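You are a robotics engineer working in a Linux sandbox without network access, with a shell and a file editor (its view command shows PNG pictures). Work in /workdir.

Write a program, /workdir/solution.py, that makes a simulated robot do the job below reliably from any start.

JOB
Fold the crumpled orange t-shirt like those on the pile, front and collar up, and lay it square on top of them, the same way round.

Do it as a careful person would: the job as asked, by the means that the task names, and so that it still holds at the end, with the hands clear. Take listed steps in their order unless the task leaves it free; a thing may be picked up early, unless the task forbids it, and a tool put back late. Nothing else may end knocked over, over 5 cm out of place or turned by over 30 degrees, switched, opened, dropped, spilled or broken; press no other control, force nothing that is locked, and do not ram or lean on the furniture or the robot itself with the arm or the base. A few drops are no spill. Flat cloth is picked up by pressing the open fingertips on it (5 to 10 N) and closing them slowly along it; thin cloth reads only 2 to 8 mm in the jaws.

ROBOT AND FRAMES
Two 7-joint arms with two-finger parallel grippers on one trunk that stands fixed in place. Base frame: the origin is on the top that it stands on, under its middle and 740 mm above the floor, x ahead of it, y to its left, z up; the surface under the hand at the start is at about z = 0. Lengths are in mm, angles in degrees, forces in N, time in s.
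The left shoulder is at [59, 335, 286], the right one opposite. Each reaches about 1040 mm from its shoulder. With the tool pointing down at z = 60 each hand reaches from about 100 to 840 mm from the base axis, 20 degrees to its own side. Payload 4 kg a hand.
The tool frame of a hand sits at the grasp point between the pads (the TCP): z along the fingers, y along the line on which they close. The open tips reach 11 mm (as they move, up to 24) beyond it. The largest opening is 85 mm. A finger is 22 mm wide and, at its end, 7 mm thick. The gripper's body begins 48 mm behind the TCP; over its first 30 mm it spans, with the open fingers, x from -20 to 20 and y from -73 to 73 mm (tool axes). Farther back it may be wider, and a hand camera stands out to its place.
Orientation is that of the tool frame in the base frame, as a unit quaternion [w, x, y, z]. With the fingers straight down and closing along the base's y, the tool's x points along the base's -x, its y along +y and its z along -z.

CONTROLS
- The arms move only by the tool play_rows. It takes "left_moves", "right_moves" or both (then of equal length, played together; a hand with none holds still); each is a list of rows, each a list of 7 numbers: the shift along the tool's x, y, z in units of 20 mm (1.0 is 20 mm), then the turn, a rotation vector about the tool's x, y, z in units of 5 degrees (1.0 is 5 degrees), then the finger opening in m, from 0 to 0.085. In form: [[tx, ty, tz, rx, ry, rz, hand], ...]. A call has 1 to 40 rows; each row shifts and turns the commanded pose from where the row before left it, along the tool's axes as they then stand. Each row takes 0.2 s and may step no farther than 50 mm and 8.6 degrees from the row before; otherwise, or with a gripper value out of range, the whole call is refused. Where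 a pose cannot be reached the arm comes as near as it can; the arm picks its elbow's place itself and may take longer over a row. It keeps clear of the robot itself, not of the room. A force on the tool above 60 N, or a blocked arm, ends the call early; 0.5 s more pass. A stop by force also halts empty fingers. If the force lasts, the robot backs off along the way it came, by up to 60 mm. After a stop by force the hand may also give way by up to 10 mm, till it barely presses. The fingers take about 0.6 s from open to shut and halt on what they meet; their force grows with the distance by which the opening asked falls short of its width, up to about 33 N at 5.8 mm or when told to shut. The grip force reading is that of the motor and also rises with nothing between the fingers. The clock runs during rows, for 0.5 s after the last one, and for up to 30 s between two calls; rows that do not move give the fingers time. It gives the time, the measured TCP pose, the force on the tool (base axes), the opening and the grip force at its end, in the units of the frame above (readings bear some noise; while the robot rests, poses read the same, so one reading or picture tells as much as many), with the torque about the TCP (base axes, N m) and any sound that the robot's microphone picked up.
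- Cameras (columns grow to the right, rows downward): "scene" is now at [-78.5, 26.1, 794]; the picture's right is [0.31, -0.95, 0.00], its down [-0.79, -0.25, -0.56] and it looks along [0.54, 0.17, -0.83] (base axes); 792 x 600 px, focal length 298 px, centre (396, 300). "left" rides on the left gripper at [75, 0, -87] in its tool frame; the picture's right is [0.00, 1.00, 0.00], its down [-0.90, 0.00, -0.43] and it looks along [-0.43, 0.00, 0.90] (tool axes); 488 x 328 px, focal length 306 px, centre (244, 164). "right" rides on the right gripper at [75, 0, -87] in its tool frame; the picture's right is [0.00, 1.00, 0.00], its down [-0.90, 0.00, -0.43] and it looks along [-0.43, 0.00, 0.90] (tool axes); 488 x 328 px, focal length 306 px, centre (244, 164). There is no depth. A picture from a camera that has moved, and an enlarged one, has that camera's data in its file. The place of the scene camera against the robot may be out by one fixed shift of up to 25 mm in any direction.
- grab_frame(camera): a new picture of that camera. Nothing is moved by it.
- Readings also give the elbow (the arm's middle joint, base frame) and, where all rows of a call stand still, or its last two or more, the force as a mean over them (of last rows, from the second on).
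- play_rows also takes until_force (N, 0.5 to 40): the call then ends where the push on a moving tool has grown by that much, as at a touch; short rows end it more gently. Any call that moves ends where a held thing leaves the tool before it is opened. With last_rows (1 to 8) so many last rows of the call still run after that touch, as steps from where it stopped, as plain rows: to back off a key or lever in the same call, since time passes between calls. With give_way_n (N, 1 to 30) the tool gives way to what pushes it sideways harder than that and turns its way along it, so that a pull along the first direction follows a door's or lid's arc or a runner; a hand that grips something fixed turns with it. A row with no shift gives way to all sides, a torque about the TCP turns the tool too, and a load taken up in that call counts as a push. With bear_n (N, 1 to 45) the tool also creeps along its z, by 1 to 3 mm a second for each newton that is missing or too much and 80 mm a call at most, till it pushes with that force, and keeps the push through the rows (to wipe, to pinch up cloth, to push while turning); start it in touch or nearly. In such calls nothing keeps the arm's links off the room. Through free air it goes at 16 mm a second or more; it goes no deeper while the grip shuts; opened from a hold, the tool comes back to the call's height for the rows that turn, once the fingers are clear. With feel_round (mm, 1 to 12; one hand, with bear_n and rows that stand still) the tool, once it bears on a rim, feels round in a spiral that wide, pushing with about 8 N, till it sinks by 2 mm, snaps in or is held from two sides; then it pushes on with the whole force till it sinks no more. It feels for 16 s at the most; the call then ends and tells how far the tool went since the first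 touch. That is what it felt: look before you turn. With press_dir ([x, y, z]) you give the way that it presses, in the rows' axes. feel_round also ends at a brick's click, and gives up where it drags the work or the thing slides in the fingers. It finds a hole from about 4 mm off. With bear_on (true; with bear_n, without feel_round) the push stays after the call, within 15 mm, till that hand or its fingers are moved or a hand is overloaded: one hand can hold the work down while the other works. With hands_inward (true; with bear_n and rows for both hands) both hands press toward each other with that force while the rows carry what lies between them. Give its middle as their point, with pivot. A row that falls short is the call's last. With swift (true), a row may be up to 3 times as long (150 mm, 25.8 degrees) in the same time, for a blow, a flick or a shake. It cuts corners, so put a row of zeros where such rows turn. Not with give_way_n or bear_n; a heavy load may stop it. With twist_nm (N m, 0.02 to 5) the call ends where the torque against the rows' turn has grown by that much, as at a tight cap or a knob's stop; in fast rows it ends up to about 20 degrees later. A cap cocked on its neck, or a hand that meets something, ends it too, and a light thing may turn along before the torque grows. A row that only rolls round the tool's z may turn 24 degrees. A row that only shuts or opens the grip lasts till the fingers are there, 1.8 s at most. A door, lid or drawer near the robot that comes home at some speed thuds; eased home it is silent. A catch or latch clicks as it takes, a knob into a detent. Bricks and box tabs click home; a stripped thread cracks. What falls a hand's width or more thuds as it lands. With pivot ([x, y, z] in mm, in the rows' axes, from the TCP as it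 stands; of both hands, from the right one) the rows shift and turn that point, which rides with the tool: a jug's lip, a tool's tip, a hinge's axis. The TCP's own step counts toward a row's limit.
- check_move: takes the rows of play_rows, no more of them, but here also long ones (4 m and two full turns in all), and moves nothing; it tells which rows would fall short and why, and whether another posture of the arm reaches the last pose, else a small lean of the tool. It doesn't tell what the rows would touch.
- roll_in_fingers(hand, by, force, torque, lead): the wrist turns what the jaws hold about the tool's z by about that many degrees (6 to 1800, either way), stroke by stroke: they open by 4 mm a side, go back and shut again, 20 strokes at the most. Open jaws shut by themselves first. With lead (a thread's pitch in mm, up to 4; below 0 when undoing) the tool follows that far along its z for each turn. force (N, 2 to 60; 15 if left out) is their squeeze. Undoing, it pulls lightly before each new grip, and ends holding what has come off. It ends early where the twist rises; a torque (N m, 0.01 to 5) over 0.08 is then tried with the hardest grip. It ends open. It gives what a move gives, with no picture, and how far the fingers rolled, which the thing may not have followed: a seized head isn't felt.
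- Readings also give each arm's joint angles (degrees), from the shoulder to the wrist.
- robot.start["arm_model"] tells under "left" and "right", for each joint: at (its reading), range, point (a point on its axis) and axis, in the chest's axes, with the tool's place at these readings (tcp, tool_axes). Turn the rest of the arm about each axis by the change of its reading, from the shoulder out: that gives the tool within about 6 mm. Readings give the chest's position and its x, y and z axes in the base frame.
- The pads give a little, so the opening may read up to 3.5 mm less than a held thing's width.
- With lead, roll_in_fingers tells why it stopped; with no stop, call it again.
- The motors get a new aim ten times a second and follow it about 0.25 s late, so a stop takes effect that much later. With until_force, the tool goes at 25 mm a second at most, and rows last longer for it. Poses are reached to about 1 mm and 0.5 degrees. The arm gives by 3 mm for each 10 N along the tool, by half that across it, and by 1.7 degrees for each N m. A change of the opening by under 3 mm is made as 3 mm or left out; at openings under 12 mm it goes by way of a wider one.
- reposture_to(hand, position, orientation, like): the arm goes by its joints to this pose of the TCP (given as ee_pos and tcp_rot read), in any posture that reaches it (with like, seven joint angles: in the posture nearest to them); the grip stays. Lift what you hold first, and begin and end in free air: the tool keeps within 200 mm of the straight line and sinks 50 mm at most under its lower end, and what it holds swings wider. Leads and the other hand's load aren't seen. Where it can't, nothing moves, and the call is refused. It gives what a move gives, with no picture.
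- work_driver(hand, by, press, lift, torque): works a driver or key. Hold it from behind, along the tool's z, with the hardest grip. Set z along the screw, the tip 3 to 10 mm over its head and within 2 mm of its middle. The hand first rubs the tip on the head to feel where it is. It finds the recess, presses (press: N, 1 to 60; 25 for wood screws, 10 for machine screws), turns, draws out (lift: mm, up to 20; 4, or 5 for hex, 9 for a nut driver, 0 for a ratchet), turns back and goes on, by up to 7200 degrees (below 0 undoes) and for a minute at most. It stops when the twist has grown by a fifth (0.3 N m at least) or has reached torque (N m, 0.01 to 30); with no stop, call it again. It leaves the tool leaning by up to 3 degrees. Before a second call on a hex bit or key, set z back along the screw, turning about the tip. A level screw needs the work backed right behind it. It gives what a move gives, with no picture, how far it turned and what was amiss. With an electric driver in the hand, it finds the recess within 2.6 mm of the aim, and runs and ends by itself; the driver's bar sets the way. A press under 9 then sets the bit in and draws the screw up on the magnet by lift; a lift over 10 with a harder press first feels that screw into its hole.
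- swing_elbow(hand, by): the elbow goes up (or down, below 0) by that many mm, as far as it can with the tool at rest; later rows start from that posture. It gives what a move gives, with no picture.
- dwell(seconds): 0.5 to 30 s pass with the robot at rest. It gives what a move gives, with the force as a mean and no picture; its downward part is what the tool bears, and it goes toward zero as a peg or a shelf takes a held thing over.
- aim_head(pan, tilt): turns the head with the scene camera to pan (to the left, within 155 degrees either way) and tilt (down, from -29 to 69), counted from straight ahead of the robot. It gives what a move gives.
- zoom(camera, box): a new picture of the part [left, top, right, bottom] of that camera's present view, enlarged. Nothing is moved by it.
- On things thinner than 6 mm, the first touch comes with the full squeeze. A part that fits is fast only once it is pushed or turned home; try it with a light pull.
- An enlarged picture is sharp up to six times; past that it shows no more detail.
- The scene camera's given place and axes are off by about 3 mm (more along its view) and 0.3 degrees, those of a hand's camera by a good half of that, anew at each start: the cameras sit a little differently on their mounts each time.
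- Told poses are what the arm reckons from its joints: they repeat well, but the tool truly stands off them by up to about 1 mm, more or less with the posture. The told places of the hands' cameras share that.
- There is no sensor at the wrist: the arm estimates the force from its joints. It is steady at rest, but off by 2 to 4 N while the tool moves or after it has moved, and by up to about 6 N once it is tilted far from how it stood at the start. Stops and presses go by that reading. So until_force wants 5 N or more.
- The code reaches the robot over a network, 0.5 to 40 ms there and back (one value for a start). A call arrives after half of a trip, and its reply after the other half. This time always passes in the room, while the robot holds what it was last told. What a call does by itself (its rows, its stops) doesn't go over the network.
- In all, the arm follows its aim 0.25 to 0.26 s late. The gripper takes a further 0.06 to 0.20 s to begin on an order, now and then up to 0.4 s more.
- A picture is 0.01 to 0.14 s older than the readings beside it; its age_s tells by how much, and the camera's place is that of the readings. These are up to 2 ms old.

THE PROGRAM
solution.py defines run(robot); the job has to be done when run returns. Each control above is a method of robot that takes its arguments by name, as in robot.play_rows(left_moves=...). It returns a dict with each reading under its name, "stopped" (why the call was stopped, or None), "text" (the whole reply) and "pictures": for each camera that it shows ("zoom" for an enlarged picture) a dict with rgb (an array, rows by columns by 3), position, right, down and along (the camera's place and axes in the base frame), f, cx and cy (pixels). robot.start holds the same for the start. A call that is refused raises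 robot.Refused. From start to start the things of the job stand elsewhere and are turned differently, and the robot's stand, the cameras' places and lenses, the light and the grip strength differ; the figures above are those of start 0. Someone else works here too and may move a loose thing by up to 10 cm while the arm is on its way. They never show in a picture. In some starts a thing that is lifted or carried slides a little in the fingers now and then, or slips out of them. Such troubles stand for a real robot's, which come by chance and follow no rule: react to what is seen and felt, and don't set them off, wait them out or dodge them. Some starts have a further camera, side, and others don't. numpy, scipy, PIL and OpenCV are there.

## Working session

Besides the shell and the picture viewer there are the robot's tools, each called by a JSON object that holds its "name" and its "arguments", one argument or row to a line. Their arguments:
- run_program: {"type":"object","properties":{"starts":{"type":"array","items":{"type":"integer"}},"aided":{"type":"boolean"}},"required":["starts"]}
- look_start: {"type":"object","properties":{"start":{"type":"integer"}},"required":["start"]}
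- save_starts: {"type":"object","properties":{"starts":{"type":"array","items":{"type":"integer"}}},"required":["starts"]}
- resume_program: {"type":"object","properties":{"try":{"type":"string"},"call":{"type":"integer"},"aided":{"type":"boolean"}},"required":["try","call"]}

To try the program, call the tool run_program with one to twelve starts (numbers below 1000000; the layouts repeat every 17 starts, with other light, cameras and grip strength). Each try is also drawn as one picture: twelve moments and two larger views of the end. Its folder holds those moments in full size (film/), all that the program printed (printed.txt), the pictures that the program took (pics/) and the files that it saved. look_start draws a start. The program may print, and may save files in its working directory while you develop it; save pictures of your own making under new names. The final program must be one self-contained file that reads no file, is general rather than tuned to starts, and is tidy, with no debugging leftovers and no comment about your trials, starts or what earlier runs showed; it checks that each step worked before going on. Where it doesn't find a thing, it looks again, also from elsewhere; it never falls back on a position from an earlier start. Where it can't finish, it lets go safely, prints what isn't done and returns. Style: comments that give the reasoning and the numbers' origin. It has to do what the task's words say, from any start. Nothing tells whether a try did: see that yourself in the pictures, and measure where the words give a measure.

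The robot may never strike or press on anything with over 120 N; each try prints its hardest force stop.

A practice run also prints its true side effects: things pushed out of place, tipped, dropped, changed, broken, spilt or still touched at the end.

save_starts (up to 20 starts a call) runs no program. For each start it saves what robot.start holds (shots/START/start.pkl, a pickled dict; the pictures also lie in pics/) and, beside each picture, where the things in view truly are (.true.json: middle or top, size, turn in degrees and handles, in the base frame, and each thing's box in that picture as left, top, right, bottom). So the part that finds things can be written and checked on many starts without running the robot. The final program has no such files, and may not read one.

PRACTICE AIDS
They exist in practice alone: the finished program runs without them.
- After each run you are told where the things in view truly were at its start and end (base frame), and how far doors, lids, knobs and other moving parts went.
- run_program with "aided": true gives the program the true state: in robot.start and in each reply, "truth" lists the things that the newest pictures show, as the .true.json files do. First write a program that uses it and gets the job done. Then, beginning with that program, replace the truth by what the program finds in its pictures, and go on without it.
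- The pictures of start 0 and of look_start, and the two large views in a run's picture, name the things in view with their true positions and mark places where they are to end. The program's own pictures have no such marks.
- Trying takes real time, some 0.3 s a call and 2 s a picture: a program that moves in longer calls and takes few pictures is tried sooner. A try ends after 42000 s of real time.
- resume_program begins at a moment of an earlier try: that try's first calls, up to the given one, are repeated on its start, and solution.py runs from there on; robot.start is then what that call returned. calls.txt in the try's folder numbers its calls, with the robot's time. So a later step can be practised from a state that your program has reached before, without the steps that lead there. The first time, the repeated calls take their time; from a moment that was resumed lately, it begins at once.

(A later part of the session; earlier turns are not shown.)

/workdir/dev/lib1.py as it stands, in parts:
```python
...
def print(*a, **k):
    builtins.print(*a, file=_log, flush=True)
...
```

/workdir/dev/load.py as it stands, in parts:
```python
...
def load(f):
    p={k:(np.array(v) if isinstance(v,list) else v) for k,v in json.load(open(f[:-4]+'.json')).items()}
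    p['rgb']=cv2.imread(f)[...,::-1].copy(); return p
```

```bash
cd /workdir; cat dev/lib1.py dev/lib2.py; cat dev/e7.py dev/e11.py
```

```text
def reach_ok(h, p, R):
    """planar model of the arm: wrist distance and wrist bend"""
    w = np.asarray(p) - 310 * R[:, 2] - P3(BASE[h], 286)
    D = np.linalg.norm(w)
    if not 262 < D < 722: return False
    r = np.hypot(w[0], w[1])
    if r < 60: return False
    up = np.arctan2(w[2], r) - np.arccos((314 ** 2 + D ** 2 - 421 ** 2) / (2 * 314 * D))
    fore = np.array([w[0] / r * np.cos(up), w[1] / r * np.cos(up), np.sin(up)])
    return fore @ R[:, 2] > np.cos(np.radians(110))
def easy(h, p, cam=None):
    for t in (0, 5, -5, 10, -10, 15, -15, 20, -20, 25, 30, 35, 40, 45, 50, 55, 60, 65, 70):
        R = tool(h, p, cam, t)
        if reach_ok(h, p, R): return R
    print('no reach', h, p); return tool(h, p, cam, 45)
def neutral(b, A, h, p, R):
    sg = -1 if h == 'left' else 1
    q = A[h].ik(np.array(p, float), R, [sg * heading(h, p), 20, 0, 90, 0, 60, 0])[0]
    r = b.r.reposture_to(hand=h, position=[float(x) for x in p], orientation=R_quat(R), like=[float(x) for x in q]); b.note(r, 'repost')
def view_pose(h, c, H=540, cam=None, lean=25):
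    """camera H over c"""
    cam = heading(h, c) if cam is None else cam
    R = down(cam + 180, lean, cam)
    along = R @ np.array([-np.sin(np.radians(25.5 - 10)), 0, np.cos(np.radians(25.5 - 10))])
    eye = P3(c, 0) + along * H / along[2]
    return eye - R @ np.array([75, 0, -87]), R
def TT(b, h):
    r = b.r.grab_frame(camera=h)
    for t in r.get('truth', []):
        if t['name'] == 'small t-shirt':
            print('   own', np.array(t['own_corners'], int).tolist(), 'neck', t['neck'], 'open', t['lies_open'], 'top', t['top_z']); return t
    r = b.r.grab_frame(camera='scene')
    for t in r.get('truth', []):
        if t['name'] == 'small t-shirt':
            print('   own*', np.array(t['own_corners'], int).tolist(), 'neck', t['neck'], 'open', t['lies_open'], 'top', t['top_z']); return t
def cam_of(b, h): return ang(b.rot(h)[:, 0])
def short(s, r, what):
    s.last = r
    print(f"[{time.time()-s.t0:.0f}s t={r['t']}] {what} {(r['stopped'] or '')[:70]}", ' | '.join(
        f"{[round(x) for x in r[h+'_ee_pos']]} F{[round(x) for x in r[h+'_contact_force']]} o{r[h+'_opening']} g{round(r[h+'_finger_force'])}" for h in ('left', 'right')), flush=True)
Bot.note = short
def pinch(b, spec, V=0, w=.045, z=26):
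    """spec: {hand: (point, closing direction)}"""
    Rs = {h: easy(h, P3(p, 25), cam_for(h, p, c)) for h, (p, c) in spec.items()}
    b.go(step=48, **{h: [(P3(b.pos(h), max(100, b.pos(h)[2])), None, w), (P3(p, 90), Rs[h], w), (P3(p, 45),), (P3(p, z),)] for h, (p, c) in spec.items()})
    def rows(h, os, jit):
        P = b.pos(h); R = b.rot(h)
        return [(P + R[:, 0] * jit * (k % 2), R, o) for k, o in enumerate(os)]
    if V == 0: r = b.play({h: rows(h, (w, 0), 0) for h in spec}, bear_n=7)
    elif V == 1: r = b.play({h: rows(h, (w, w * .8, w * .6, w * .4, 0, 0, 0), .3) for h in spec}, bear_n=6)
    else: r = b.play({h: [(P3(spec[h][0], zz) + Rs[h][:, 0] * .3 * (k % 2), Rs[h], o) for k, (zz, o) in enumerate(((23, w), (23, w * .8), (23.5, w * .6), (24, w * .4), (25, 0), (25, 0), (25, 0)))] for h in spec})
    if r['stopped']: b.go(**{h: [(None, None, 0), (None,), (None,)] for h in spec})
def release(b, hs, w=.04, up=80):
    b.go(**{h: [(None, None, w), (b.pos(h) + [0, 0, 2],), (b.pos(h) + [0, 0, 6],), (b.pos(h) + [0, 0, up],)] for h in hs})
import builtins
_log = open('log.txt', 'w')
def print(*a, **k):
    builtins.print(*a, file=_log, flush=True)
def hv(b, h, c, H=520, cam=None, other=None):
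    p, R = view_pose(h, np.array(c, float), H, cam)
    w = {h: [(p, R, .085)]}
    if other is not None:
        o = 'left' if h == 'right' else 'right'; w[o] = [(np.array(other, float), easy(o, other), .085)]
    b.go(step=48, **w); return TT(b, h)
def lay2(b, A0, A1, top, cams, step=35, low=33):
    """both hands up over A0, down to A1"""
    b.go(step=45, **{h: [(P3(b.pos(h), 110),), (P3(A0[h], top), easy(h, P3(A0[h], top), cams[h])), (None,)] for h in A0})
    TT(b, 'left'); b.pic('scene')
    b.go(step=step, **{h: [(P3(A1[h], low), easy(h, P3(A1[h], low), cams[h]))] for h in A0})
def sil(p, z=4):
    m = orange(p['rgb']).astype('u1')
    c = max(cv2.findContours(m, cv2.RETR_EXTERNAL, cv2.CHAIN_APPROX_NONE)[0], key=cv2.contourArea)[:, 0] + .5
    return unproj(p, c, z)[:, :2]
def pinch2(b, spec, w=.045, z=26, hi=100, slide=None):
    Rs = {h: easy(h, P3(p, 25), c) for h, (p, c) in spec.items()}
    b.go(step=48, **{h: [(P3(b.pos(h), max(hi, b.pos(h)[2])), None, w), (P3(p, hi), Rs[h], w), (P3(p, 45),), (P3(p, z),)] for h, (p, c) in spec.items()})
    if slide is None: r = b.play({h: [(b.pos(h), b.rot(h), o) for o in (w, 0)] for h in spec}, bear_n=7)
    else: r = b.play({h: [(b.pos(h) + P3(slide * (w - o) * 500, 0), b.rot(h), o) for o in (w, w * .66, w * .33, 0, 0)] for h in spec}, bear_n=7)
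    if r['stopped']: b.go(**{h: [(None, None, 0), (None,), (None,)] for h in spec})
def arc(b, ends, k=.75, zend=36, n=8, step=25):
    ways = {}
    for h, e in ends.items():
        s = b.pos(h)[:2]; r = np.linalg.norm(e - s) / 2; cam = cam_of(b, h); ways[h] = []
        for t in np.linspace(0, np.pi, n + 1)[1:]:
            p = P3(s + (e - s) * (1 - np.cos(t)) / 2, 26 + (zend - 26) * t / np.pi + k * r * np.sin(t))
            ways[h].append((p, easy(h, p, cam)))
    b.go(step=step, **ways)
def look(b, c=(370, -40)):
    t = hv(b, 'right', c, 600, 0, (300, 380, 300)); b.pic('scene')
    return t, b.zoom('right', [60, 0, 430, 260])

def rect(C, a0):
    (c, (w, L), th) = cv2.minAreaRect(C.astype('f')); a = unit(a0 + wrap(th - a0, 90)); l = np.array([-a[1], a[0]])
    print('rect', np.round(c), round(ang(a)), 'len', np.ptp(C @ a).round(), 'wid', np.ptp(C @ l).round())
    return np.array(c), a, l, np.ptp(C @ a), np.ptp(C @ l)
def wipe(b, dirs, w=.016, far=35, up=90, dz=0):
    b.go(step=12, **{h: [(b.pos(h) + P3(d * 5, 0), None, w), (b.pos(h) + P3(d * 10, 0),), (b.pos(h) + P3(d * far, dz),)] for h, d in dirs.items()})
    b.go(step=45, **{h: [(b.pos(h) + [0, 0, up],)] for h in dirs})
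def frame(z, x):
    z = np.array(z, float); z /= np.linalg.norm(z); x = np.array(x, float); x -= z * (x @ z); x /= np.linalg.norm(x)
    return np.stack([x, np.cross(z, x), z], 1)
S = {'left': 1, 'right': -1}
def pinch3(b, spec, w=.045, z=26, hi=100, slide=None):
    b.go(step=48, **{h: [(P3(b.pos(h), max(hi, b.pos(h)[2])), None, w), (P3(p, hi), R, w), (P3(p, 50),), (P3(p, z),)] for h, (p, R) in spec.items()})
    if slide is None: r = b.play({h: [(b.pos(h), b.rot(h), o) for o in (w, 0)] for h in spec}, bear_n=7)
    else: r = b.play({h: [(b.pos(h) + P3(slide * (w - o) * 500, 0), b.rot(h), o) for o in (w, w * .66, w * .33, 0, 0, 0)] for h in spec}, bear_n=7)
    if r['stopped']: b.go(**{h: [(None, None, 0), (None,), (None,)] for h in spec})
def short(s, r, what):
    s.last = r
    print(f"[{time.time()-s.t0:.0f}s t={r['t']}] {what} {(r['stopped'] or '')[:70]}", ' | '.join(
        f"{[round(x) for x in r[h+'_ee_pos']]} F{[round(x) for x in r[h+'_contact_force']]} o{r[h+'_opening']} g{round(r[h+'_finger_force'])} q{[round(x) for x in r.get(h+'_joint angles',[])]}" for h in ('left', 'right')).replace(', ', ','), flush=True)
Bot.note = short
def ext(w): return float(np.interp(w, [20, 40, 60, 85], [24, 22.8, 19, 11]))
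def scoop(b, spec, w=45, tau=14, press=1.5, floor=4, hi=100):
    """spec: {hand: (inner fingertip's place, inward unit vector, camera direction)}"""
    t = np.radians(tau); poses = {}
    for h, (p, d, cam) in spec.items():
        R = frame(P3(d * np.sin(t), -np.cos(t)), P3(cam, 0)); y = P3(d * np.cos(t), np.sin(t)); poses[h] = []
        for o in np.linspace(w, 0, 7):
            tip = P3(p, max(floor, (o + 7) * np.sin(t) - press))
            poses[h].append((tip - y * o / 2 - R[:, 2] * ext(o), R, o / 1000))
    b.go(step=48, **{h: [(P3(b.pos(h), max(hi, b.pos(h)[2])), None, w / 1000), (P3(q[0][0], hi), q[0][1]), (q[0][0] + [0, 0, 22],), (q[0][0] + [0, 0, 6],), (q[0][0],)] for h, q in poses.items()})
    for h in spec: b.pic(h)
    b.play({h: q[1:] for h, q in poses.items()})
    if min(b.last[h + '_finger_force'] for h in spec) < 25: b.go(**{h: [(None, None, 0)] for h in spec})
    for h in spec: b.pic(h)
def sil(p, z=4):
    m = orange(p['rgb']).astype('u1')
    c = max(cv2.findContours(m, cv2.RETR_EXTERNAL, cv2.CHAIN_APPROX_NONE)[0], key=cv2.contourArea)[:, 0] + .5
    return unproj(p, c, z)[:, :2]
def pinch2(b, spec, w=.045, z=26, hi=100, slide=None):
    Rs = {h: easy(h, P3(p, 25), c) for h, (p, c) in spec.items()}
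    b.go(step=48, **{h: [(P3(b.pos(h), max(hi, b.pos(h)[2])), None, w), (P3(p, hi), Rs[h], w), (P3(p, 45),), (P3(p, z),)] for h, (p, c) in spec.items()})
    if slide is None: r = b.play({h: [(b.pos(h), b.rot(h), o) for o in (w, 0)] for h in spec}, bear_n=7)
    else: r = b.play({h: [(b.pos(h) + P3(slide * (w - o) * 500, 0), b.rot(h), o) for o in (w, w * .66, w * .33, 0, 0)] for h in spec}, bear_n=7)
    if r['stopped']: b.go(**{h: [(None, None, 0), (None,), (None,)] for h in spec})
def arc(b, ends, k=.75, zend=36, n=8, step=25):
    ways = {}
    for h, e in ends.items():
        s = b.pos(h)[:2]; r = np.linalg.norm(e - s) / 2; cam = cam_of(b, h); ways[h] = []
        for t in np.linspace(0, np.pi, n + 1)[1:]:
            p = P3(s + (e - s) * (1 - np.cos(t)) / 2, 26 + (zend - 26) * t / np.pi + k * r * np.sin(t))
            ways[h].append((p, easy(h, p, cam)))
    b.go(step=step, **ways)
def look(b, c=(370, -40)):
    t = hv(b, 'right', c, 600, 0, (300, 380, 300)); b.pic('scene')
    return t, b.zoom('right', [60, 0, 430, 260])
def run(robot):
    b = Bot(robot)
    t = TT(b, 'right'); K = np.array(t['own_corners'])[:, :2]; m = np.array(t['centre'][:2])
    held = {'left': 1, 'right': 0}
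    ax = K[1] - K[0]; ax /= np.linalg.norm(ax); up = np.array([ax[1], -ax[0]])
    pinch(b, {h: (K[i] + up * 6 + ax * (12 if i == 0 else -12), ang(up)) for h, i in held.items()}, 0)
    s = np.linalg.norm(b.pos('left') - b.pos('right')) / 2
    S = {'left': 1, 'right': -1}; cams = {'left': -102, 'right': 78}
    a = unit(-12); l = unit(78); hm = np.array([165., 0])
    def W(x, y): return hm + l * x + a * y
    def R(h, t): return tool(h, (0, 0), cams[h], t, 0)
    def E(h, y, z): p = P3(W(S[h] * s, y), z); return p, easy(h, p, cams[h])
    b.go(step=45, **{h: [(P3(b.pos(h), 110),), (P3(W(S[h] * s, 425), 450), R(h, 35)), (None,), (None,)] for h in BASE})
    b.go(step=30, **{h: [(P3(W(S[h] * s, 415), 425), R(h, 35)), (P3(W(S[h] * s, 220), 240), R(h, 10)), E(h, 25, 48), E(h, 0, 33)] for h in BASE})
    release(b, BASE)
    t, p = look(b)
    for h, o in (('left', 'right'), ('right', 'left')):
        sg = S[h]; K = np.array(t['own_corners'])[:, :2]; nk = np.array(t['neck'][:2]); kc = K[1 if sg > 0 else 0]
        d = nk - kc; a = unit(ang(d) + sg * np.degrees(np.arcsin(158 / np.linalg.norm(d)))); l = np.array([-a[1], a[0]]); hm = kc - sg * l * 158
        C = sil(p); Y = (C - hm) @ a; X = (C - hm) @ l
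        i = np.argmax(sg * X + .5 * Y); xs, ys = sg * X[i] - 7, Y[i] - 14; xh = 152
        print('pose', hm, ang(a), 'sleeve', xs, ys)
        pinch2(b, {h: (W(sg * xs, ys), ang(a)), o: (W(sg * xh, 14), ang(a))}, .04, slide=None if sg > 0 else -sg * l)
        add = 38 if sg > 0 else 20
        arc(b, {h: W(sg * (2 * 90 - xs + add), ys), o: W(sg * (2 * 90 - xh + add), 14)}, .6)
        b.pic(h); b.pic(o)
        release(b, BASE, .025, 120)
        t, p = look(b)
    C = sil(p, 10); (c, (w, L), th) = cv2.minAreaRect(C.astype('f')); a = unit(th + 90) if L > w else unit(th); a *= np.sign(a[0]); l = np.array([-a[1], a[0]])
    w, L = sorted((w, L)); hm = np.array(c) - a * L / 2; print('strip', w, L)
    Y = (C - hm) @ a; X = (C - hm) @ l
    ys = {h: Y[np.abs(X - S[h] * 70) < 4].max() - 8 for h in BASE}; print(ys)
    pinch2(b, {h: (W(S[h] * 70, ys[h]), ang(l * S[h])) for h in BASE}, z=32)
    arc(b, {h: W(S[h] * 70, L + 20 - ys[h]) for h in BASE}, .8, 48, 10, 35)
    b.pic('left'); b.pic('right')
    release(b, BASE, .03, 120)
    t, p = look(b, (330, -30)); print(t)
    C = sil(p, 12); Y = (C - hm) @ a; X = (C - hm) @ l; print('size', np.ptp(X), np.ptp(Y))
    g = W((X.max() + X.min()) / 2, Y.max() - 8); h = 'right'
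    pinch2(b, {h: (g, ang(l))}, .055, z=34)
    b.go(step=30, right=[(P3(g - a * 30, 130),), (P3(g - a * 120, 250),), (P3(g - a * 150, 330),), (None,)], left=[(None,), ((300, 200, 250), tool('left', (0, 0), -90, 60, -90)), (None,), (None,)])
    TT(b, 'left'); b.pic('scene')
    ways = []; c0 = ang(l)
    for f, p in ((.25, (380, -180, 330)), (.5, (420, -330, 330)), (.75, (400, -470, 330)), (1, (350, -555, 330))):
        ways.append((p, easy(h, p, c0 + (-89 - c0) * f)))
    b.go(step=35, right=ways + [(None,), (None,)]); b.pic('scene')
    b.go(step=25, right=[(p, easy(h, p, -89)) for p in ((330, -555, 270), (250, -555, 215), (150, -555, 135), (70, -555, 92), (30, -555, 78))]); b.pic('scene'); b.pic('right')
    b.go(right=[(None, None, .03), (b.pos(h) + [0, 0, 2],), (b.pos(h) + [0, 0, 6],), (b.pos(h) + [-10, -30, 100],)])
    t = hv(b, 'right', (150, -640), 560, -89); print(t); b.zoom('right', [100, 60, 400, 300]); b.pic('scene')
def run(robot):
    b = Bot(robot)
    C = sil(b.zoom('right', [60, 0, 430, 260]), 8); c, a, l, L, w = rect(C, -12); hm = c - a * L / 2
    def W(x, y): return hm + l * x + a * y
    def V(h, lean=0, splay=0, cam=1): return frame(P3(a * np.tan(np.radians(lean)) - S[h] * l * np.tan(np.radians(splay)), -1), P3(l * S[h] * cam, 0))
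    def two(y, z, lean, s=68): return {h: (P3(W(S[h] * s + x0, y), z), V(h, lean)) for h in BASE}
    def seq(*ws, **k): b.go(**k, **{h: [w[h] for w in ws] for h in BASE})
    Y = (C - hm) @ a; X = (C - hm) @ l; top = X[(Y > L - 70) & (Y < L - 35)]; x0 = (top.max() + top.min()) / 2; s = np.ptp(top) / 2 - 16
    ys = {h: Y[np.abs(X - x0 - S[h] * s) < 4].max() for h in BASE}; print(x0, s, ys)
    scoop(b, {h: (W(S[h] * s + x0, ys[h] - 27), -a, l * S[h]) for h in BASE}, w=38, tau=6, floor=2.5)
    y0 = L - 45; sh = 40; y1 = sh + 38
    seq(two(y0 + sh, 40, 5, s + 2), step=20); x0 = 0
    seq(*[two(y1 + (y0 + sh - y1) * (1 + np.cos(t)) / 2, 40 + 10 * t / np.pi + 150 * np.sin(t), 0, s + 3) for t in np.linspace(0, np.pi, 11)[1:]], step=35); b.pic('left'); b.pic('right')
    wipe(b, {h: -a for h in BASE})
    t, p = look(b, (330, -30)); print(t)
    C = sil(p, 10); c, a, l, L, w = rect(C, -12); hm = c - a * L / 2
    scoop(b, {h: (W(S[h] * 68, 40), a, l * S[h]) for h in BASE}, tau=9)
    seq(two(60, 100, 9), step=25)
    seq(two(150, 200, 0), two(260, 265, 0), two(380, 265, 20), step=30); b.go(**{h: [(None,)] * 3 for h in BASE}); TT(b, 'left'); b.pic('right'); b.pic('scene')
    seq(two(380, 215, 20), two(355, 200, 20), two(290, 165, 20), two(225, 100, 20), two(190, 48, 20), step=20); TT(b, 'left'); b.pic('right')
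    wipe(b, {h: -a for h in BASE})
    t, p = look(b, (430, -40)); print(t)
    C = sil(p, 10); c, a, l, L, w = rect(C, -12); hm = c - a * L / 2
```

```bash
cd /workdir; cat dev/e4.py; cat dev/load.py dev/ortho.py dev/mont.py dev/t3.py dev/last.sh; ls shots/0 shots/0/pics; cat shots/0/pics/*scene*.true.json | head -c 3000
```

```text
def run(robot):
    b = Bot(robot); A = {h: Arm(robot.start, h) for h in BASE}
    f = robot.start['pictures']['scene']['f']
    V = {353.9: 0, 358.3: 1, 391.6: 2, 338.0: 0, 312.3: 1, 338.5: 2, 375.7: 0, 326.9: 1, 307.0: 2}.get(f, 1); print('V', V)
    C = np.array([380., -70]); e = np.array([0, 1.]); n = np.array([1., 0])
    S = {'left': 1, 'right': -1}; O = {'left': 'right', 'right': 'left'}
    t = [x for x in robot.start['truth'] if x['name'] == 'small t-shirt'][0]
    for h in BASE:
        p = P3(C + e * S[h] * 250, 300); neutral(b, A, h, p, tool(h, p))
    c = np.array(t['centre'][:2]) + [65, -10]
    pinch(b, {'left': (c, 0)}, V, .06, 36)
    h = 'left'; held = {}
    for k in range(2):
        o = O[h]; a = C - e * S[h] * 220 - n * 30; z = C + e * S[h] * 250 - n * 30
        away = P3(C + e * S[o] * 400 + n * 20, 300)
        top = P3(a, 520)
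        b.go(step=48, **{h: [(P3(b.pos(h), 120),), (top, easy(h, top)), (None,), (P3(z, 50), easy(h, P3(z, 50)))], o: [(None,), (away, easy(o, away), .085), (None,), (None,)]})
        p, R = view_pose(o, C + e * S[o] * 60, 480)
        b.go(step=48, **{o: [(p, R, .085)]})
        t = TT(b, o); K = np.array(t['own_corners'])[:, :2]
        d = np.linalg.norm(K - z, axis=1); i = int(np.argmax(d)); print('dist', d.round(), 'take', i)
        u = (z - K[i]) / d[i]
        pinch(b, {o: (K[i] + u * 6, ang(u))}, V); held[o] = i
        if k == 0: release(b, [h]); h = o
    for k in range(3):
        # both lift, stretch, lay
        span = {1: 235, 5: 400}.get(sum(held.values()), 300 if abs(held['left'] - held['right']) == 2 else 425)
        mid = C - n * 110
        W = {h: P3(mid + e * S[h] * span / 2, 430) for h in BASE}
        b.go(step=45, **{h: [(P3(b.pos(h) - P3(e * S[h] * 20, 0), 120),), (W[h], easy(h, W[h], 0))] for h in BASE})
        b.go(step=4, until_force=5, **{h: [(W[h] + P3(e * S[h] * 40, 0),)] for h in BASE})
        span = np.linalg.norm(b.pos('left') - b.pos('right')); print('held', held, 'span', span); span -= 8
        TT(b, 'left'); b.pic('scene')
        L = 390 if sum(held.values()) in (1, 5) else 320
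        b.go(step=35, **{h: [(P3(mid - n * 110 + e * S[h] * span / 2, L), easy(h, P3(mid - n * 110 + e * S[h] * span / 2, L), 0)), (P3(C + n * 170 + e * S[h] * span / 2, 35), down(180))] for h in BASE})
        done = sum(held.values()) == 5
        release(b, BASE)
        b.go(step=48, left=[(P3(C + e * 330, 300), down(180), .085)], right=[view_pose('right', C, 520) + (.085,)])
        t = TT(b, 'right'); b.pic('scene')
        if done: break
        K = np.array(t['own_corners'])[:, :2]; m = np.array(t['centre'][:2])
        held = {'left': 2, 'right': 3} if K[2, 1] > K[3, 1] else {'left': 3, 'right': 2}
        pinch(b, {h: (K[i] + (m - K[i]) / np.linalg.norm(m - K[i]) * 6, ang(m - K[i])) for h, i in held.items()}, V)
import json,cv2,numpy as np
def load(f):
    p={k:(np.array(v) if isinstance(v,list) else v) for k,v in json.load(open(f[:-4]+'.json')).items()}
    p['rgb']=cv2.imread(f)[...,::-1].copy(); return p
import numpy as np, cv2, pickle, json
def proj(p,P):
    d=np.asarray(P,float)-p['position']
    z=d@p['along']
    return np.stack([p['cx']+p['f']*(d@p['right'])/z, p['cy']+p['f']*(d@p['down'])/z],-1), z
def ortho(p,x0,x1,y0,y1,s=2,z=0,grid=100):
    xs=np.arange(x1,x0,-s); ys=np.arange(y1,y0,-s)
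    X,Y=np.meshgrid(xs,ys,indexing='ij')
    uv,zz=proj(p,np.stack([X,Y,np.full(X.shape,z)],-1))
    uv[zz<10]=-1
    im=cv2.remap(p['rgb'],uv[...,0].astype('f')-.5,uv[...,1].astype('f')-.5,cv2.INTER_LINEAR)
    if grid:
        for x in range(int(np.ceil(x0/grid))*grid,x1,grid):
            r=int((x1-x)/s); im[r%len(im),::4]=(255,255,0); cv2.putText(im,str(x),(2,r),0,.4,(255,255,0))
        for y in range(int(np.ceil(y0/grid))*grid,y1,grid):
            c=int((y1-y)/s); im[::4,c%im.shape[1]]=(255,255,0); cv2.putText(im,str(y),(c,12),0,.4,(255,255,0))
    return im
if __name__=='__main__':
    o=[]
    for k in (0,2):
        s=pickle.load(open(f'shots/{k}/start.pkl','rb'))
        o.append(ortho(s['pictures']['scene'],-600,1100,-1000,1100,2))
    cv2.imwrite('dev/o.png',np.hstack(o)[...,::-1])
import sys,cv2,numpy as np,os
def mont(files,out,cols=3,w=660,h=500):
    rows=(len(files)+cols-1)//cols
    M=np.zeros((rows*h,cols*w,3),np.uint8)
    for i,f in enumerate(files):
        im=cv2.imread(f) if isinstance(f,str) else f
        s=min(w/im.shape[1],h/im.shape[0]); im=cv2.resize(im,None,fx=s,fy=s,interpolation=cv2.INTER_AREA if s<1 else cv2.INTER_CUBIC)[:h,:w].copy()
        if isinstance(f,str): cv2.putText(im,os.path.basename(f),(4,16),0,.5,(0,255,255),1)
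        M[i//cols*h:i//cols*h+im.shape[0],i%cols*w:i%cols*w+im.shape[1]]=im
    cv2.imwrite(out,M)
if __name__=='__main__':
    c=int(sys.argv[1]); w=int(sys.argv[2])
    mont(sys.argv[3:],'/workdir/dev/m.png',c,w,int(w*.76))
from load import load; from ortho import ortho; import cv2, numpy as np, glob, sys
from mont import mont
x0,x1,y0,y1=map(int,sys.argv[1].split(',')); cols=int(sys.argv[2])
ims=[]
for f in sys.argv[3:]:
    im=ortho(load(f),x0,x1,y0,y1,max(x1-x0,y1-y0)/(1950/cols),6,100)[...,::-1].copy(); cv2.putText(im,'/'.join(f.split('/')[-3::2]),(30,28),0,.5,(0,255,255)); ims.append(im)
mont(ims,'m.png',cols,ims[0].shape[1],ims[0].shape[0])
cd /workdir; D=$(ls -d runs/* | tail -1); echo $D; cat $D/log.txt | cut -c1-300;  python3 dev/mont.py 4 490 $(ls $D/pics/*.png | grep -v scene | tail -${1:-12})
shots/0:
pics
start.pkl

shots/0/pics:
000_left.json
000_left.png
000_left.true.json
000_right.json
000_right.png
000_right.true.json
000_scene.json
000_scene.png
000_scene.true.json
{"time_s": 0.0, "things": [{"name": "small t-shirt", "centre": [428.0, 216.0, 24.0], "corners": [[334.0, 260.0, 21.0], [361.0, 115.0, 27.0], [531.0, 154.0, 3.0], [447.0, 342.0, 7.0]], "top_z": 68.0, "own_corners": [[401.0, 156.0, 1.0], [504.0, 195.0, 1.0], [391.0, 270.0, 1.0], [475.0, 189.0, 11.0]], "lies_open": 0.22, "neck": [387.0, 221.0, 2.0], "box": [344, 268, 415, 324]}, {"name": "folded small t-shirt", "centre": [655.0, 484.0, 31.0], "size": [189.0, 229.0, 21.0], "yaw": 46.0, "tilt": 0, "foot_top_z": [21.0, 42.0], "box": [303, 206, 371, 252]}, {"name": "folded small t-shirt", "centre": [661.0, 489.0, 10.0], "size": [189.0, 229.0, 21.0], "yaw": 44.0, "tilt": 0, "foot_top_z": [-2.0, 22.0], "box": [305, 232, 371, 254]}]}
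```

View /workdir/start0/pics/000_scene.png

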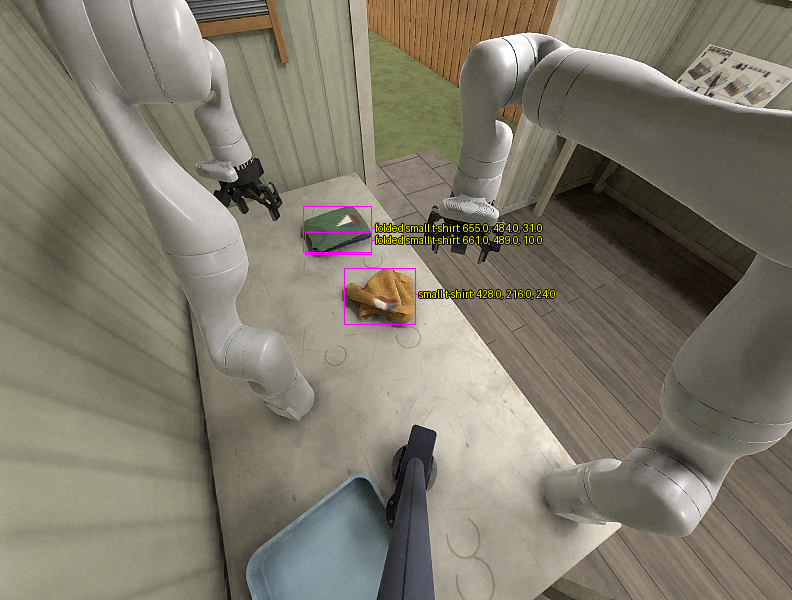

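```bash
cd /workdir; python3 dev/mont.py 3 660 shots/2/pics/000_scene.png shots/9/pics/000_scene.png shots/11/pics/000_scene.png shots/19/pics/000_scene.png shots/14/pics/000_scene.png shots/5/pics/000_scene.png; python3 - <<'E'
import pickle,json,glob,numpy as np
for k in range(17):
    s=pickle.load(open(f'shots/{k}/start.pkl','rb'))
    th={}
    for f in glob.glob(f'shots/{k}/pics/*.true.json'):
        for t in json.load(open(f))['things']:
            th[(t['name'],t['centre'][2]>20)]=t
    print(k,list(s['pictures']),s.get('head pan, tilt'),[(n[0][:8],t['centre'][:2],t.get('yaw')) for n,t in th.items()])
E
```

```text
0 ['scene', 'right', 'left'] [17.8, 55.6] [('small t-', [428.0, 216.0], None), ('folded s', [655.0, 484.0], 46.0), ('folded s', [661.0, 489.0], 44.0)]
1 ['scene', 'right', 'left'] [17.8, 57.4] [('small t-', [384.0, 225.0], None), ('folded s', [655.0, 484.0], 46.0), ('folded s', [661.0, 489.0], 44.0)]
2 ['scene', 'right', 'left'] [-14.5, 70.0] [('small t-', [160.0, -136.0], None)]
3 ['scene', 'right', 'left'] [21.4, 56.2] [('small t-', [387.0, 250.0], None), ('folded s', [655.0, 484.0], 46.0), ('folded s', [661.0, 489.0], 44.0)]
4 ['scene', 'right', 'left'] [32.0, 48.1] [('small t-', [411.0, 237.0], None), ('folded s', [655.0, 484.0], 46.0), ('folded s', [661.0, 489.0], 44.0)]
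5 ['scene', 'right', 'left'] [38.7, 64.2] [('small t-', [361.0, 213.0], None), ('folded s', [655.0, 484.0], 46.0), ('folded s', [661.0, 489.0], 44.0)]
6 ['scene', 'right', 'left'] [24.6, 49.4] [('small t-', [343.0, 235.0], None), ('folded s', [655.0, 484.0], 46.0), ('folded s', [661.0, 489.0], 44.0)]
7 ['scene', 'right', 'left'] [19.8, 55.2] [('small t-', [413.0, 222.0], None), ('folded s', [655.0, 484.0], 46.0), ('folded s', [661.0, 489.0], 44.0)]
8 ['scene', 'right', 'left'] [26.3, 51.8] [('small t-', [330.0, 263.0], None), ('folded s', [655.0, 484.0], 46.0), ('folded s', [661.0, 489.0], 44.0)]
9 ['scene', 'right', 'left'] [-13.7, 61.9] [('small t-', [139.0, -98.0], None)]
10 ['scene', 'right', 'left'] [22.7, 57.2] [('small t-', [422.0, 281.0], None), ('folded s', [655.0, 484.0], 46.0), ('folded s', [661.0, 489.0], 44.0)]
11 ['scene', 'right', 'left'] [-38.1, 68.0] [('small t-', [142.0, -131.0], None), ('folded s', [129.0, -555.0], -89.0), ('folded s', [128.0, -563.0], -91.0)]
12 ['scene', 'right', 'left'] [15.8, 57.6] [('small t-', [377.0, 169.0], None), ('folded s', [655.0, 484.0], 46.0), ('folded s', [661.0, 489.0], 44.0)]
13 ['scene', 'right', 'left'] [14.0, 56.7] [('small t-', [405.0, 244.0], None), ('folded s', [655.0, 484.0], 46.0), ('folded s', [661.0, 489.0], 44.0)]
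14 ['scene', 'right', 'left'] [24.6, 51.3] [('small t-', [336.0, 188.0], None), ('folded s', [619.0, 448.0], 46.0), ('folded s', [626.0, 454.0], 44.0)]
15 ['scene', 'right', 'left'] [19.2, 55.3] [('small t-', [416.0, 246.0], None), ('folded s', [655.0, 484.0], 46.0), ('folded s', [661.0, 489.0], 44.0)]
16 ['scene', 'right', 'left'] [19.9, 57.0] [('small t-', [378.0, 270.0], None), ('folded s', [655.0, 484.0], 46.0), ('folded s', [661.0, 489.0], 44.0)]
```

View /workdir/dev/m.png

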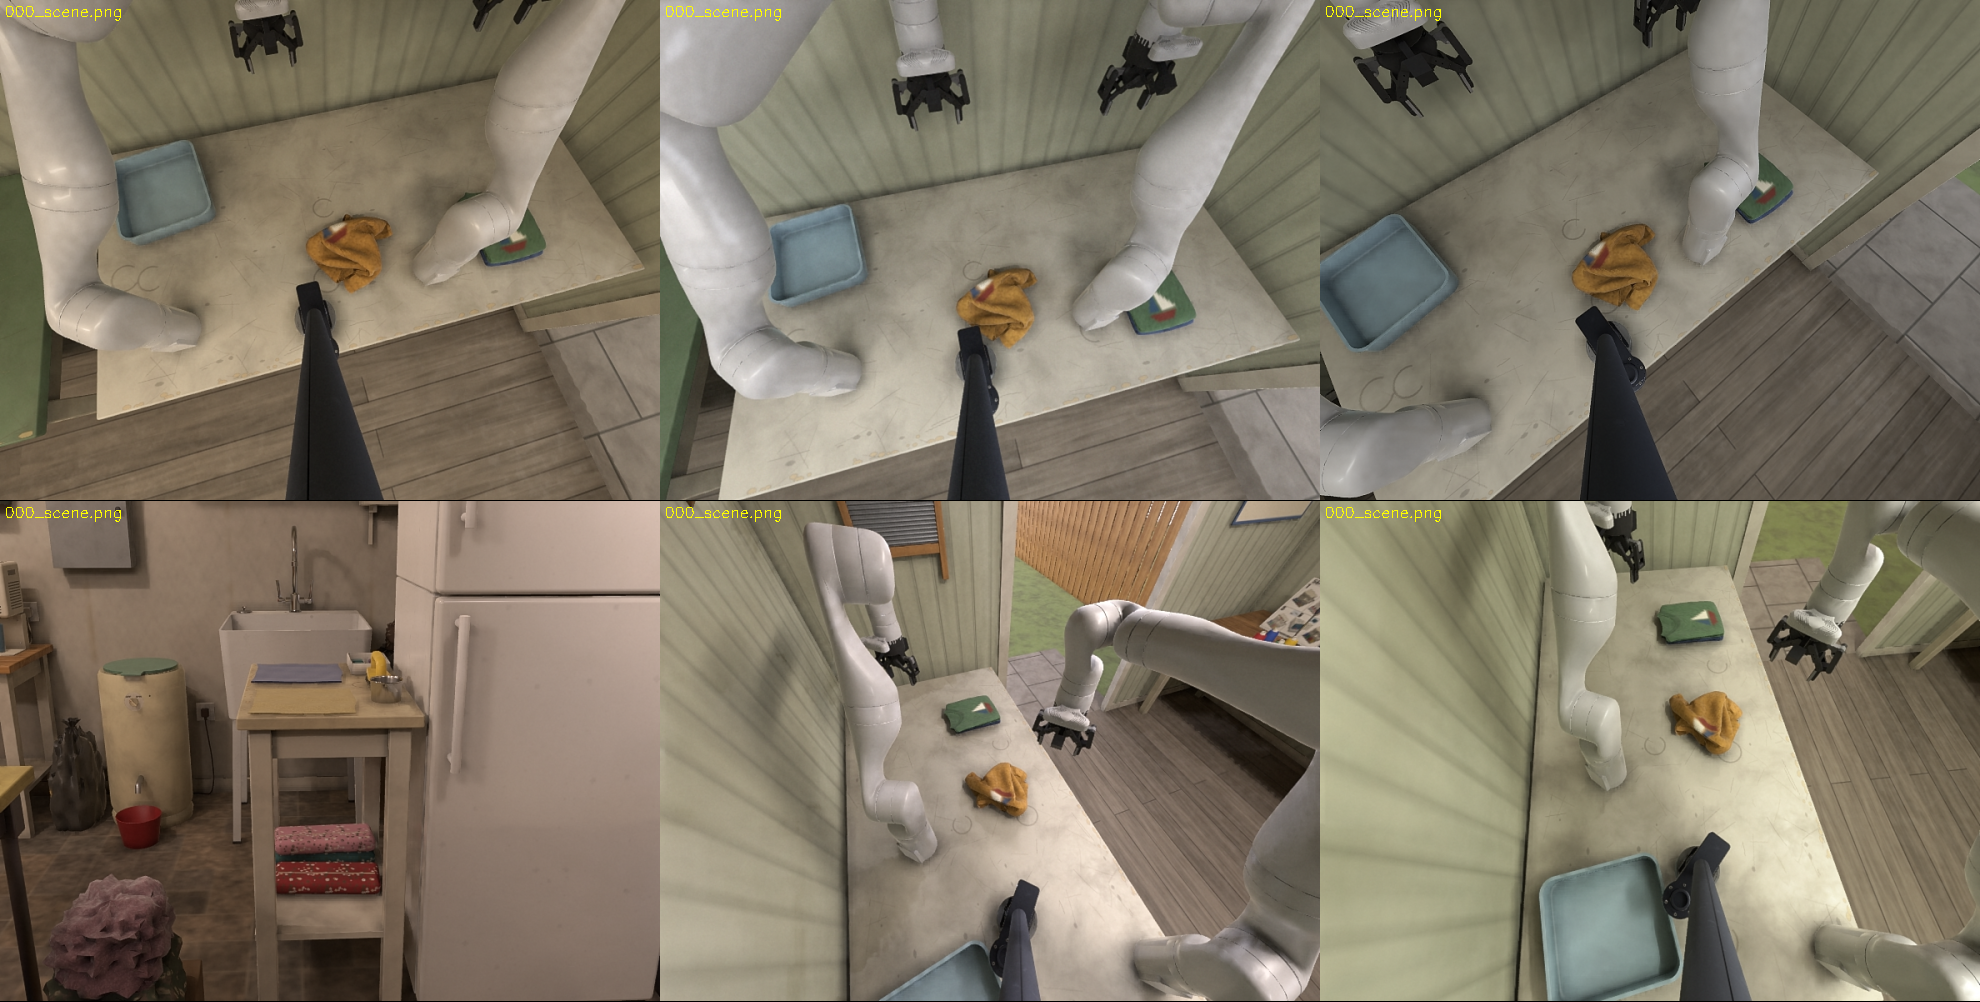

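```bash
cd /workdir; ls runs/017_start11/pics runs/012_start11/pics | head -80 | tr '\n' ' '; python3 dev/mont.py 4 490 shots/0/pics/000_left.png shots/0/pics/000_right.png shots/9/pics/000_left.png shots/9/pics/000_right.png $(ls runs/017_start11/pics/*.png | grep -v scene | grep -v zoom| tail -12); python3 - <<'E'
import pickle
s=pickle.load(open('shots/0/start.pkl','rb'))
print({k:v for k,v in s.items() if k not in('pictures','text')})
print({k:v for k,v in s['pictures']['left'].items() if k!='rgb'})
E
```

```text
runs/012_start11/pics: 050_scene.json 050_scene.png 051_right.json 051_right.png 060_right.json 060_right.png 061_scene.json 061_scene.png 062_zoom.json 062_zoom.png 067_left.json 067_left.png 068_right.json 068_right.png 071_right.json 071_right.png 072_scene.json 072_scene.png 073_zoom.json 073_zoom.png 078_right.json 078_right.png 079_left.json 079_left.png 082_right.json 082_right.png 083_scene.json 083_scene.png 084_zoom.json 084_zoom.png 089_left.json 089_left.png 090_right.json 090_right.png 093_right.json 093_right.png 094_scene.json 094_scene.png 095_zoom.json 095_zoom.png 100_left.json 100_left.png 101_scene.json 101_scene.png 103_scene.json 103_scene.png 105_scene.json 105_scene.png 106_right.json 106_right.png 109_right.json 109_right.png 110_zoom.json 110_zoom.png 111_scene.json 111_scene.png  runs/017_start11/pics: 088_zoom.json 088_zoom.png 089_zoom.json 089_zoom.png 091_left.json 091_left.png 092_right.json 092_right.png 095_left.json 095_left.png 096_right.json 096_right.png 100_left.json 100_left.png 101_right.json 101_right.png 106_right.json 106_right.png 107_scene.json 107_scene.png 108_zoom.json {'stopped': None, 't': 0.0, 'left_ee_pos': [411.1, 544.3, 274.1], 'left_tcp_rot': [0.0, 0.0, 1.0, 0.0], 'left_contact_force': [0.0, 0.0, 0.0],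 'left_ft_torque': [0.0, 0.0, 0.0], 'left_opening': 85.3, 'left_finger_force': 0.0, 'left_joint angles': [-8.0, 16.9, 31.5, 94.8, -9.3, 70.9, -138.7], 'left_elbow': [183.8, 354.1, 687.0], 'right_ee_pos': [375.3, 26.1, 327.9], 'right_tcp_rot': [-0.001, 0.0, 1.0, 0.001], 'right_contact_force': [0.0, 0.0, 0.0], 'right_ft_torque': [0.0, 0.0, 0.0], 'right_opening': 85.3, 'right_finger_force': 0.0, 'right_joint angles': [52.3, 22.8, 6.3, 73.9, -2.6, 83.5, 133.8], 'right_elbow': [163.9, -204.0, 674.0], 'chest position': [-0.2, 0.2, 285.9], 'chest axes': [[1.0, -0.0002, 0.0], [0.0002, 1.0, 0.0], [0.0, 0.0, 1.0]], 'head pan, tilt': [17.8, 55.6], 'arm_model': {'left': {'at': [-7.95, 16.93, 31.45, 94.77, -9.31, 70.9, -138.68], 'range': [[-175.0, 175.0], [-126.0, 126.0], [-175.0, 175.0], [2.0, 145.0], [-175.0, 175.0], [-117.0, 117.0], [-175.0, 175.0]], 'point': [[60.0, 330.0, -128.3], [59.3, 335.3, 0.0], [119.1, 350.1, 201.3], [183.7, 353.6, 401.6], [335.5, 478.8, 332.4], [410.7, 544.8, 297.8], [411.0, 544.5, 130.3]], 'axis': [[0.0, 0.0, -1.0], [-0.1383, 0.9904, 0.0], [0.2885, 0.0403, 0.9566], [-0.6123, 0.7758, 0.152], [0.7096, 0.6241, -0.3271], [-0.6607, 0.7507, -0.0009], [0.0007, -0.0006, -1.0]], 'slides': [False, False, False, False, False, False, False], 'tcp': [411.1, 544.4, -11.7], 'tool_axes': [[-1.0, -0.0006, -0.0007], [-0.0006, 1.0, -0.0006], [0.0007, -0.0006, -1.0]]}, 'right': {'at': [52.29, 22.76, 6.34, 73.91, -2.58, 83.46, 133.83], 'range': [[-175.0, 175.0], [-126.0, 126.0], [-175.0, 175.0], [2.0, 145.0], [-175.0, 175.0], [-117.0, 117.0], [-175.0, 175.0]], 'point': [[60.0, -330.0, -128.3], [64.3, -333.3, 0.0], [119.1, -272.8, 194.0], [164.2, -204.0, 387.8], [303.0, -50.3, 363.8], [375.8, 25.7, 351.7], [375.4, 26.1, 184.3]], 'axis': [[0.0, 0.0, 1.0], [-0.7912, 0.6116, 0.0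], [-0.2366, -0.306, -0.9222], [-0.724, 0.6885, -0.0427], [-0.6881, -0.7166, 0.1138], [-0.7211, 0.6928, 0.002], [0.0014, -0.0014, 1.0]], 'slides': [False, False, False, False, False, False, False], 'tcp': [375.2, 26.3, 42.2], 'tool_axes': [[-1.0, 0.0004, 0.0014], [0.0005, 1.0, 0.0014], [-0.0014, 0.0014, -1.0]]}}}
{'position': array([336.8, 545.3, 361.7]), 'right': array([-9.e-04,  1.e+00, -3.e-04]), 'down': array([9.017e-01, 9.000e-04, 4.323e-01]), 'along': array([ 0.4323,  0.    , -0.9017]), 'f': 306.4, 'cx': 244.0, 'cy': 164.0, 'age_s': 0.114}
```

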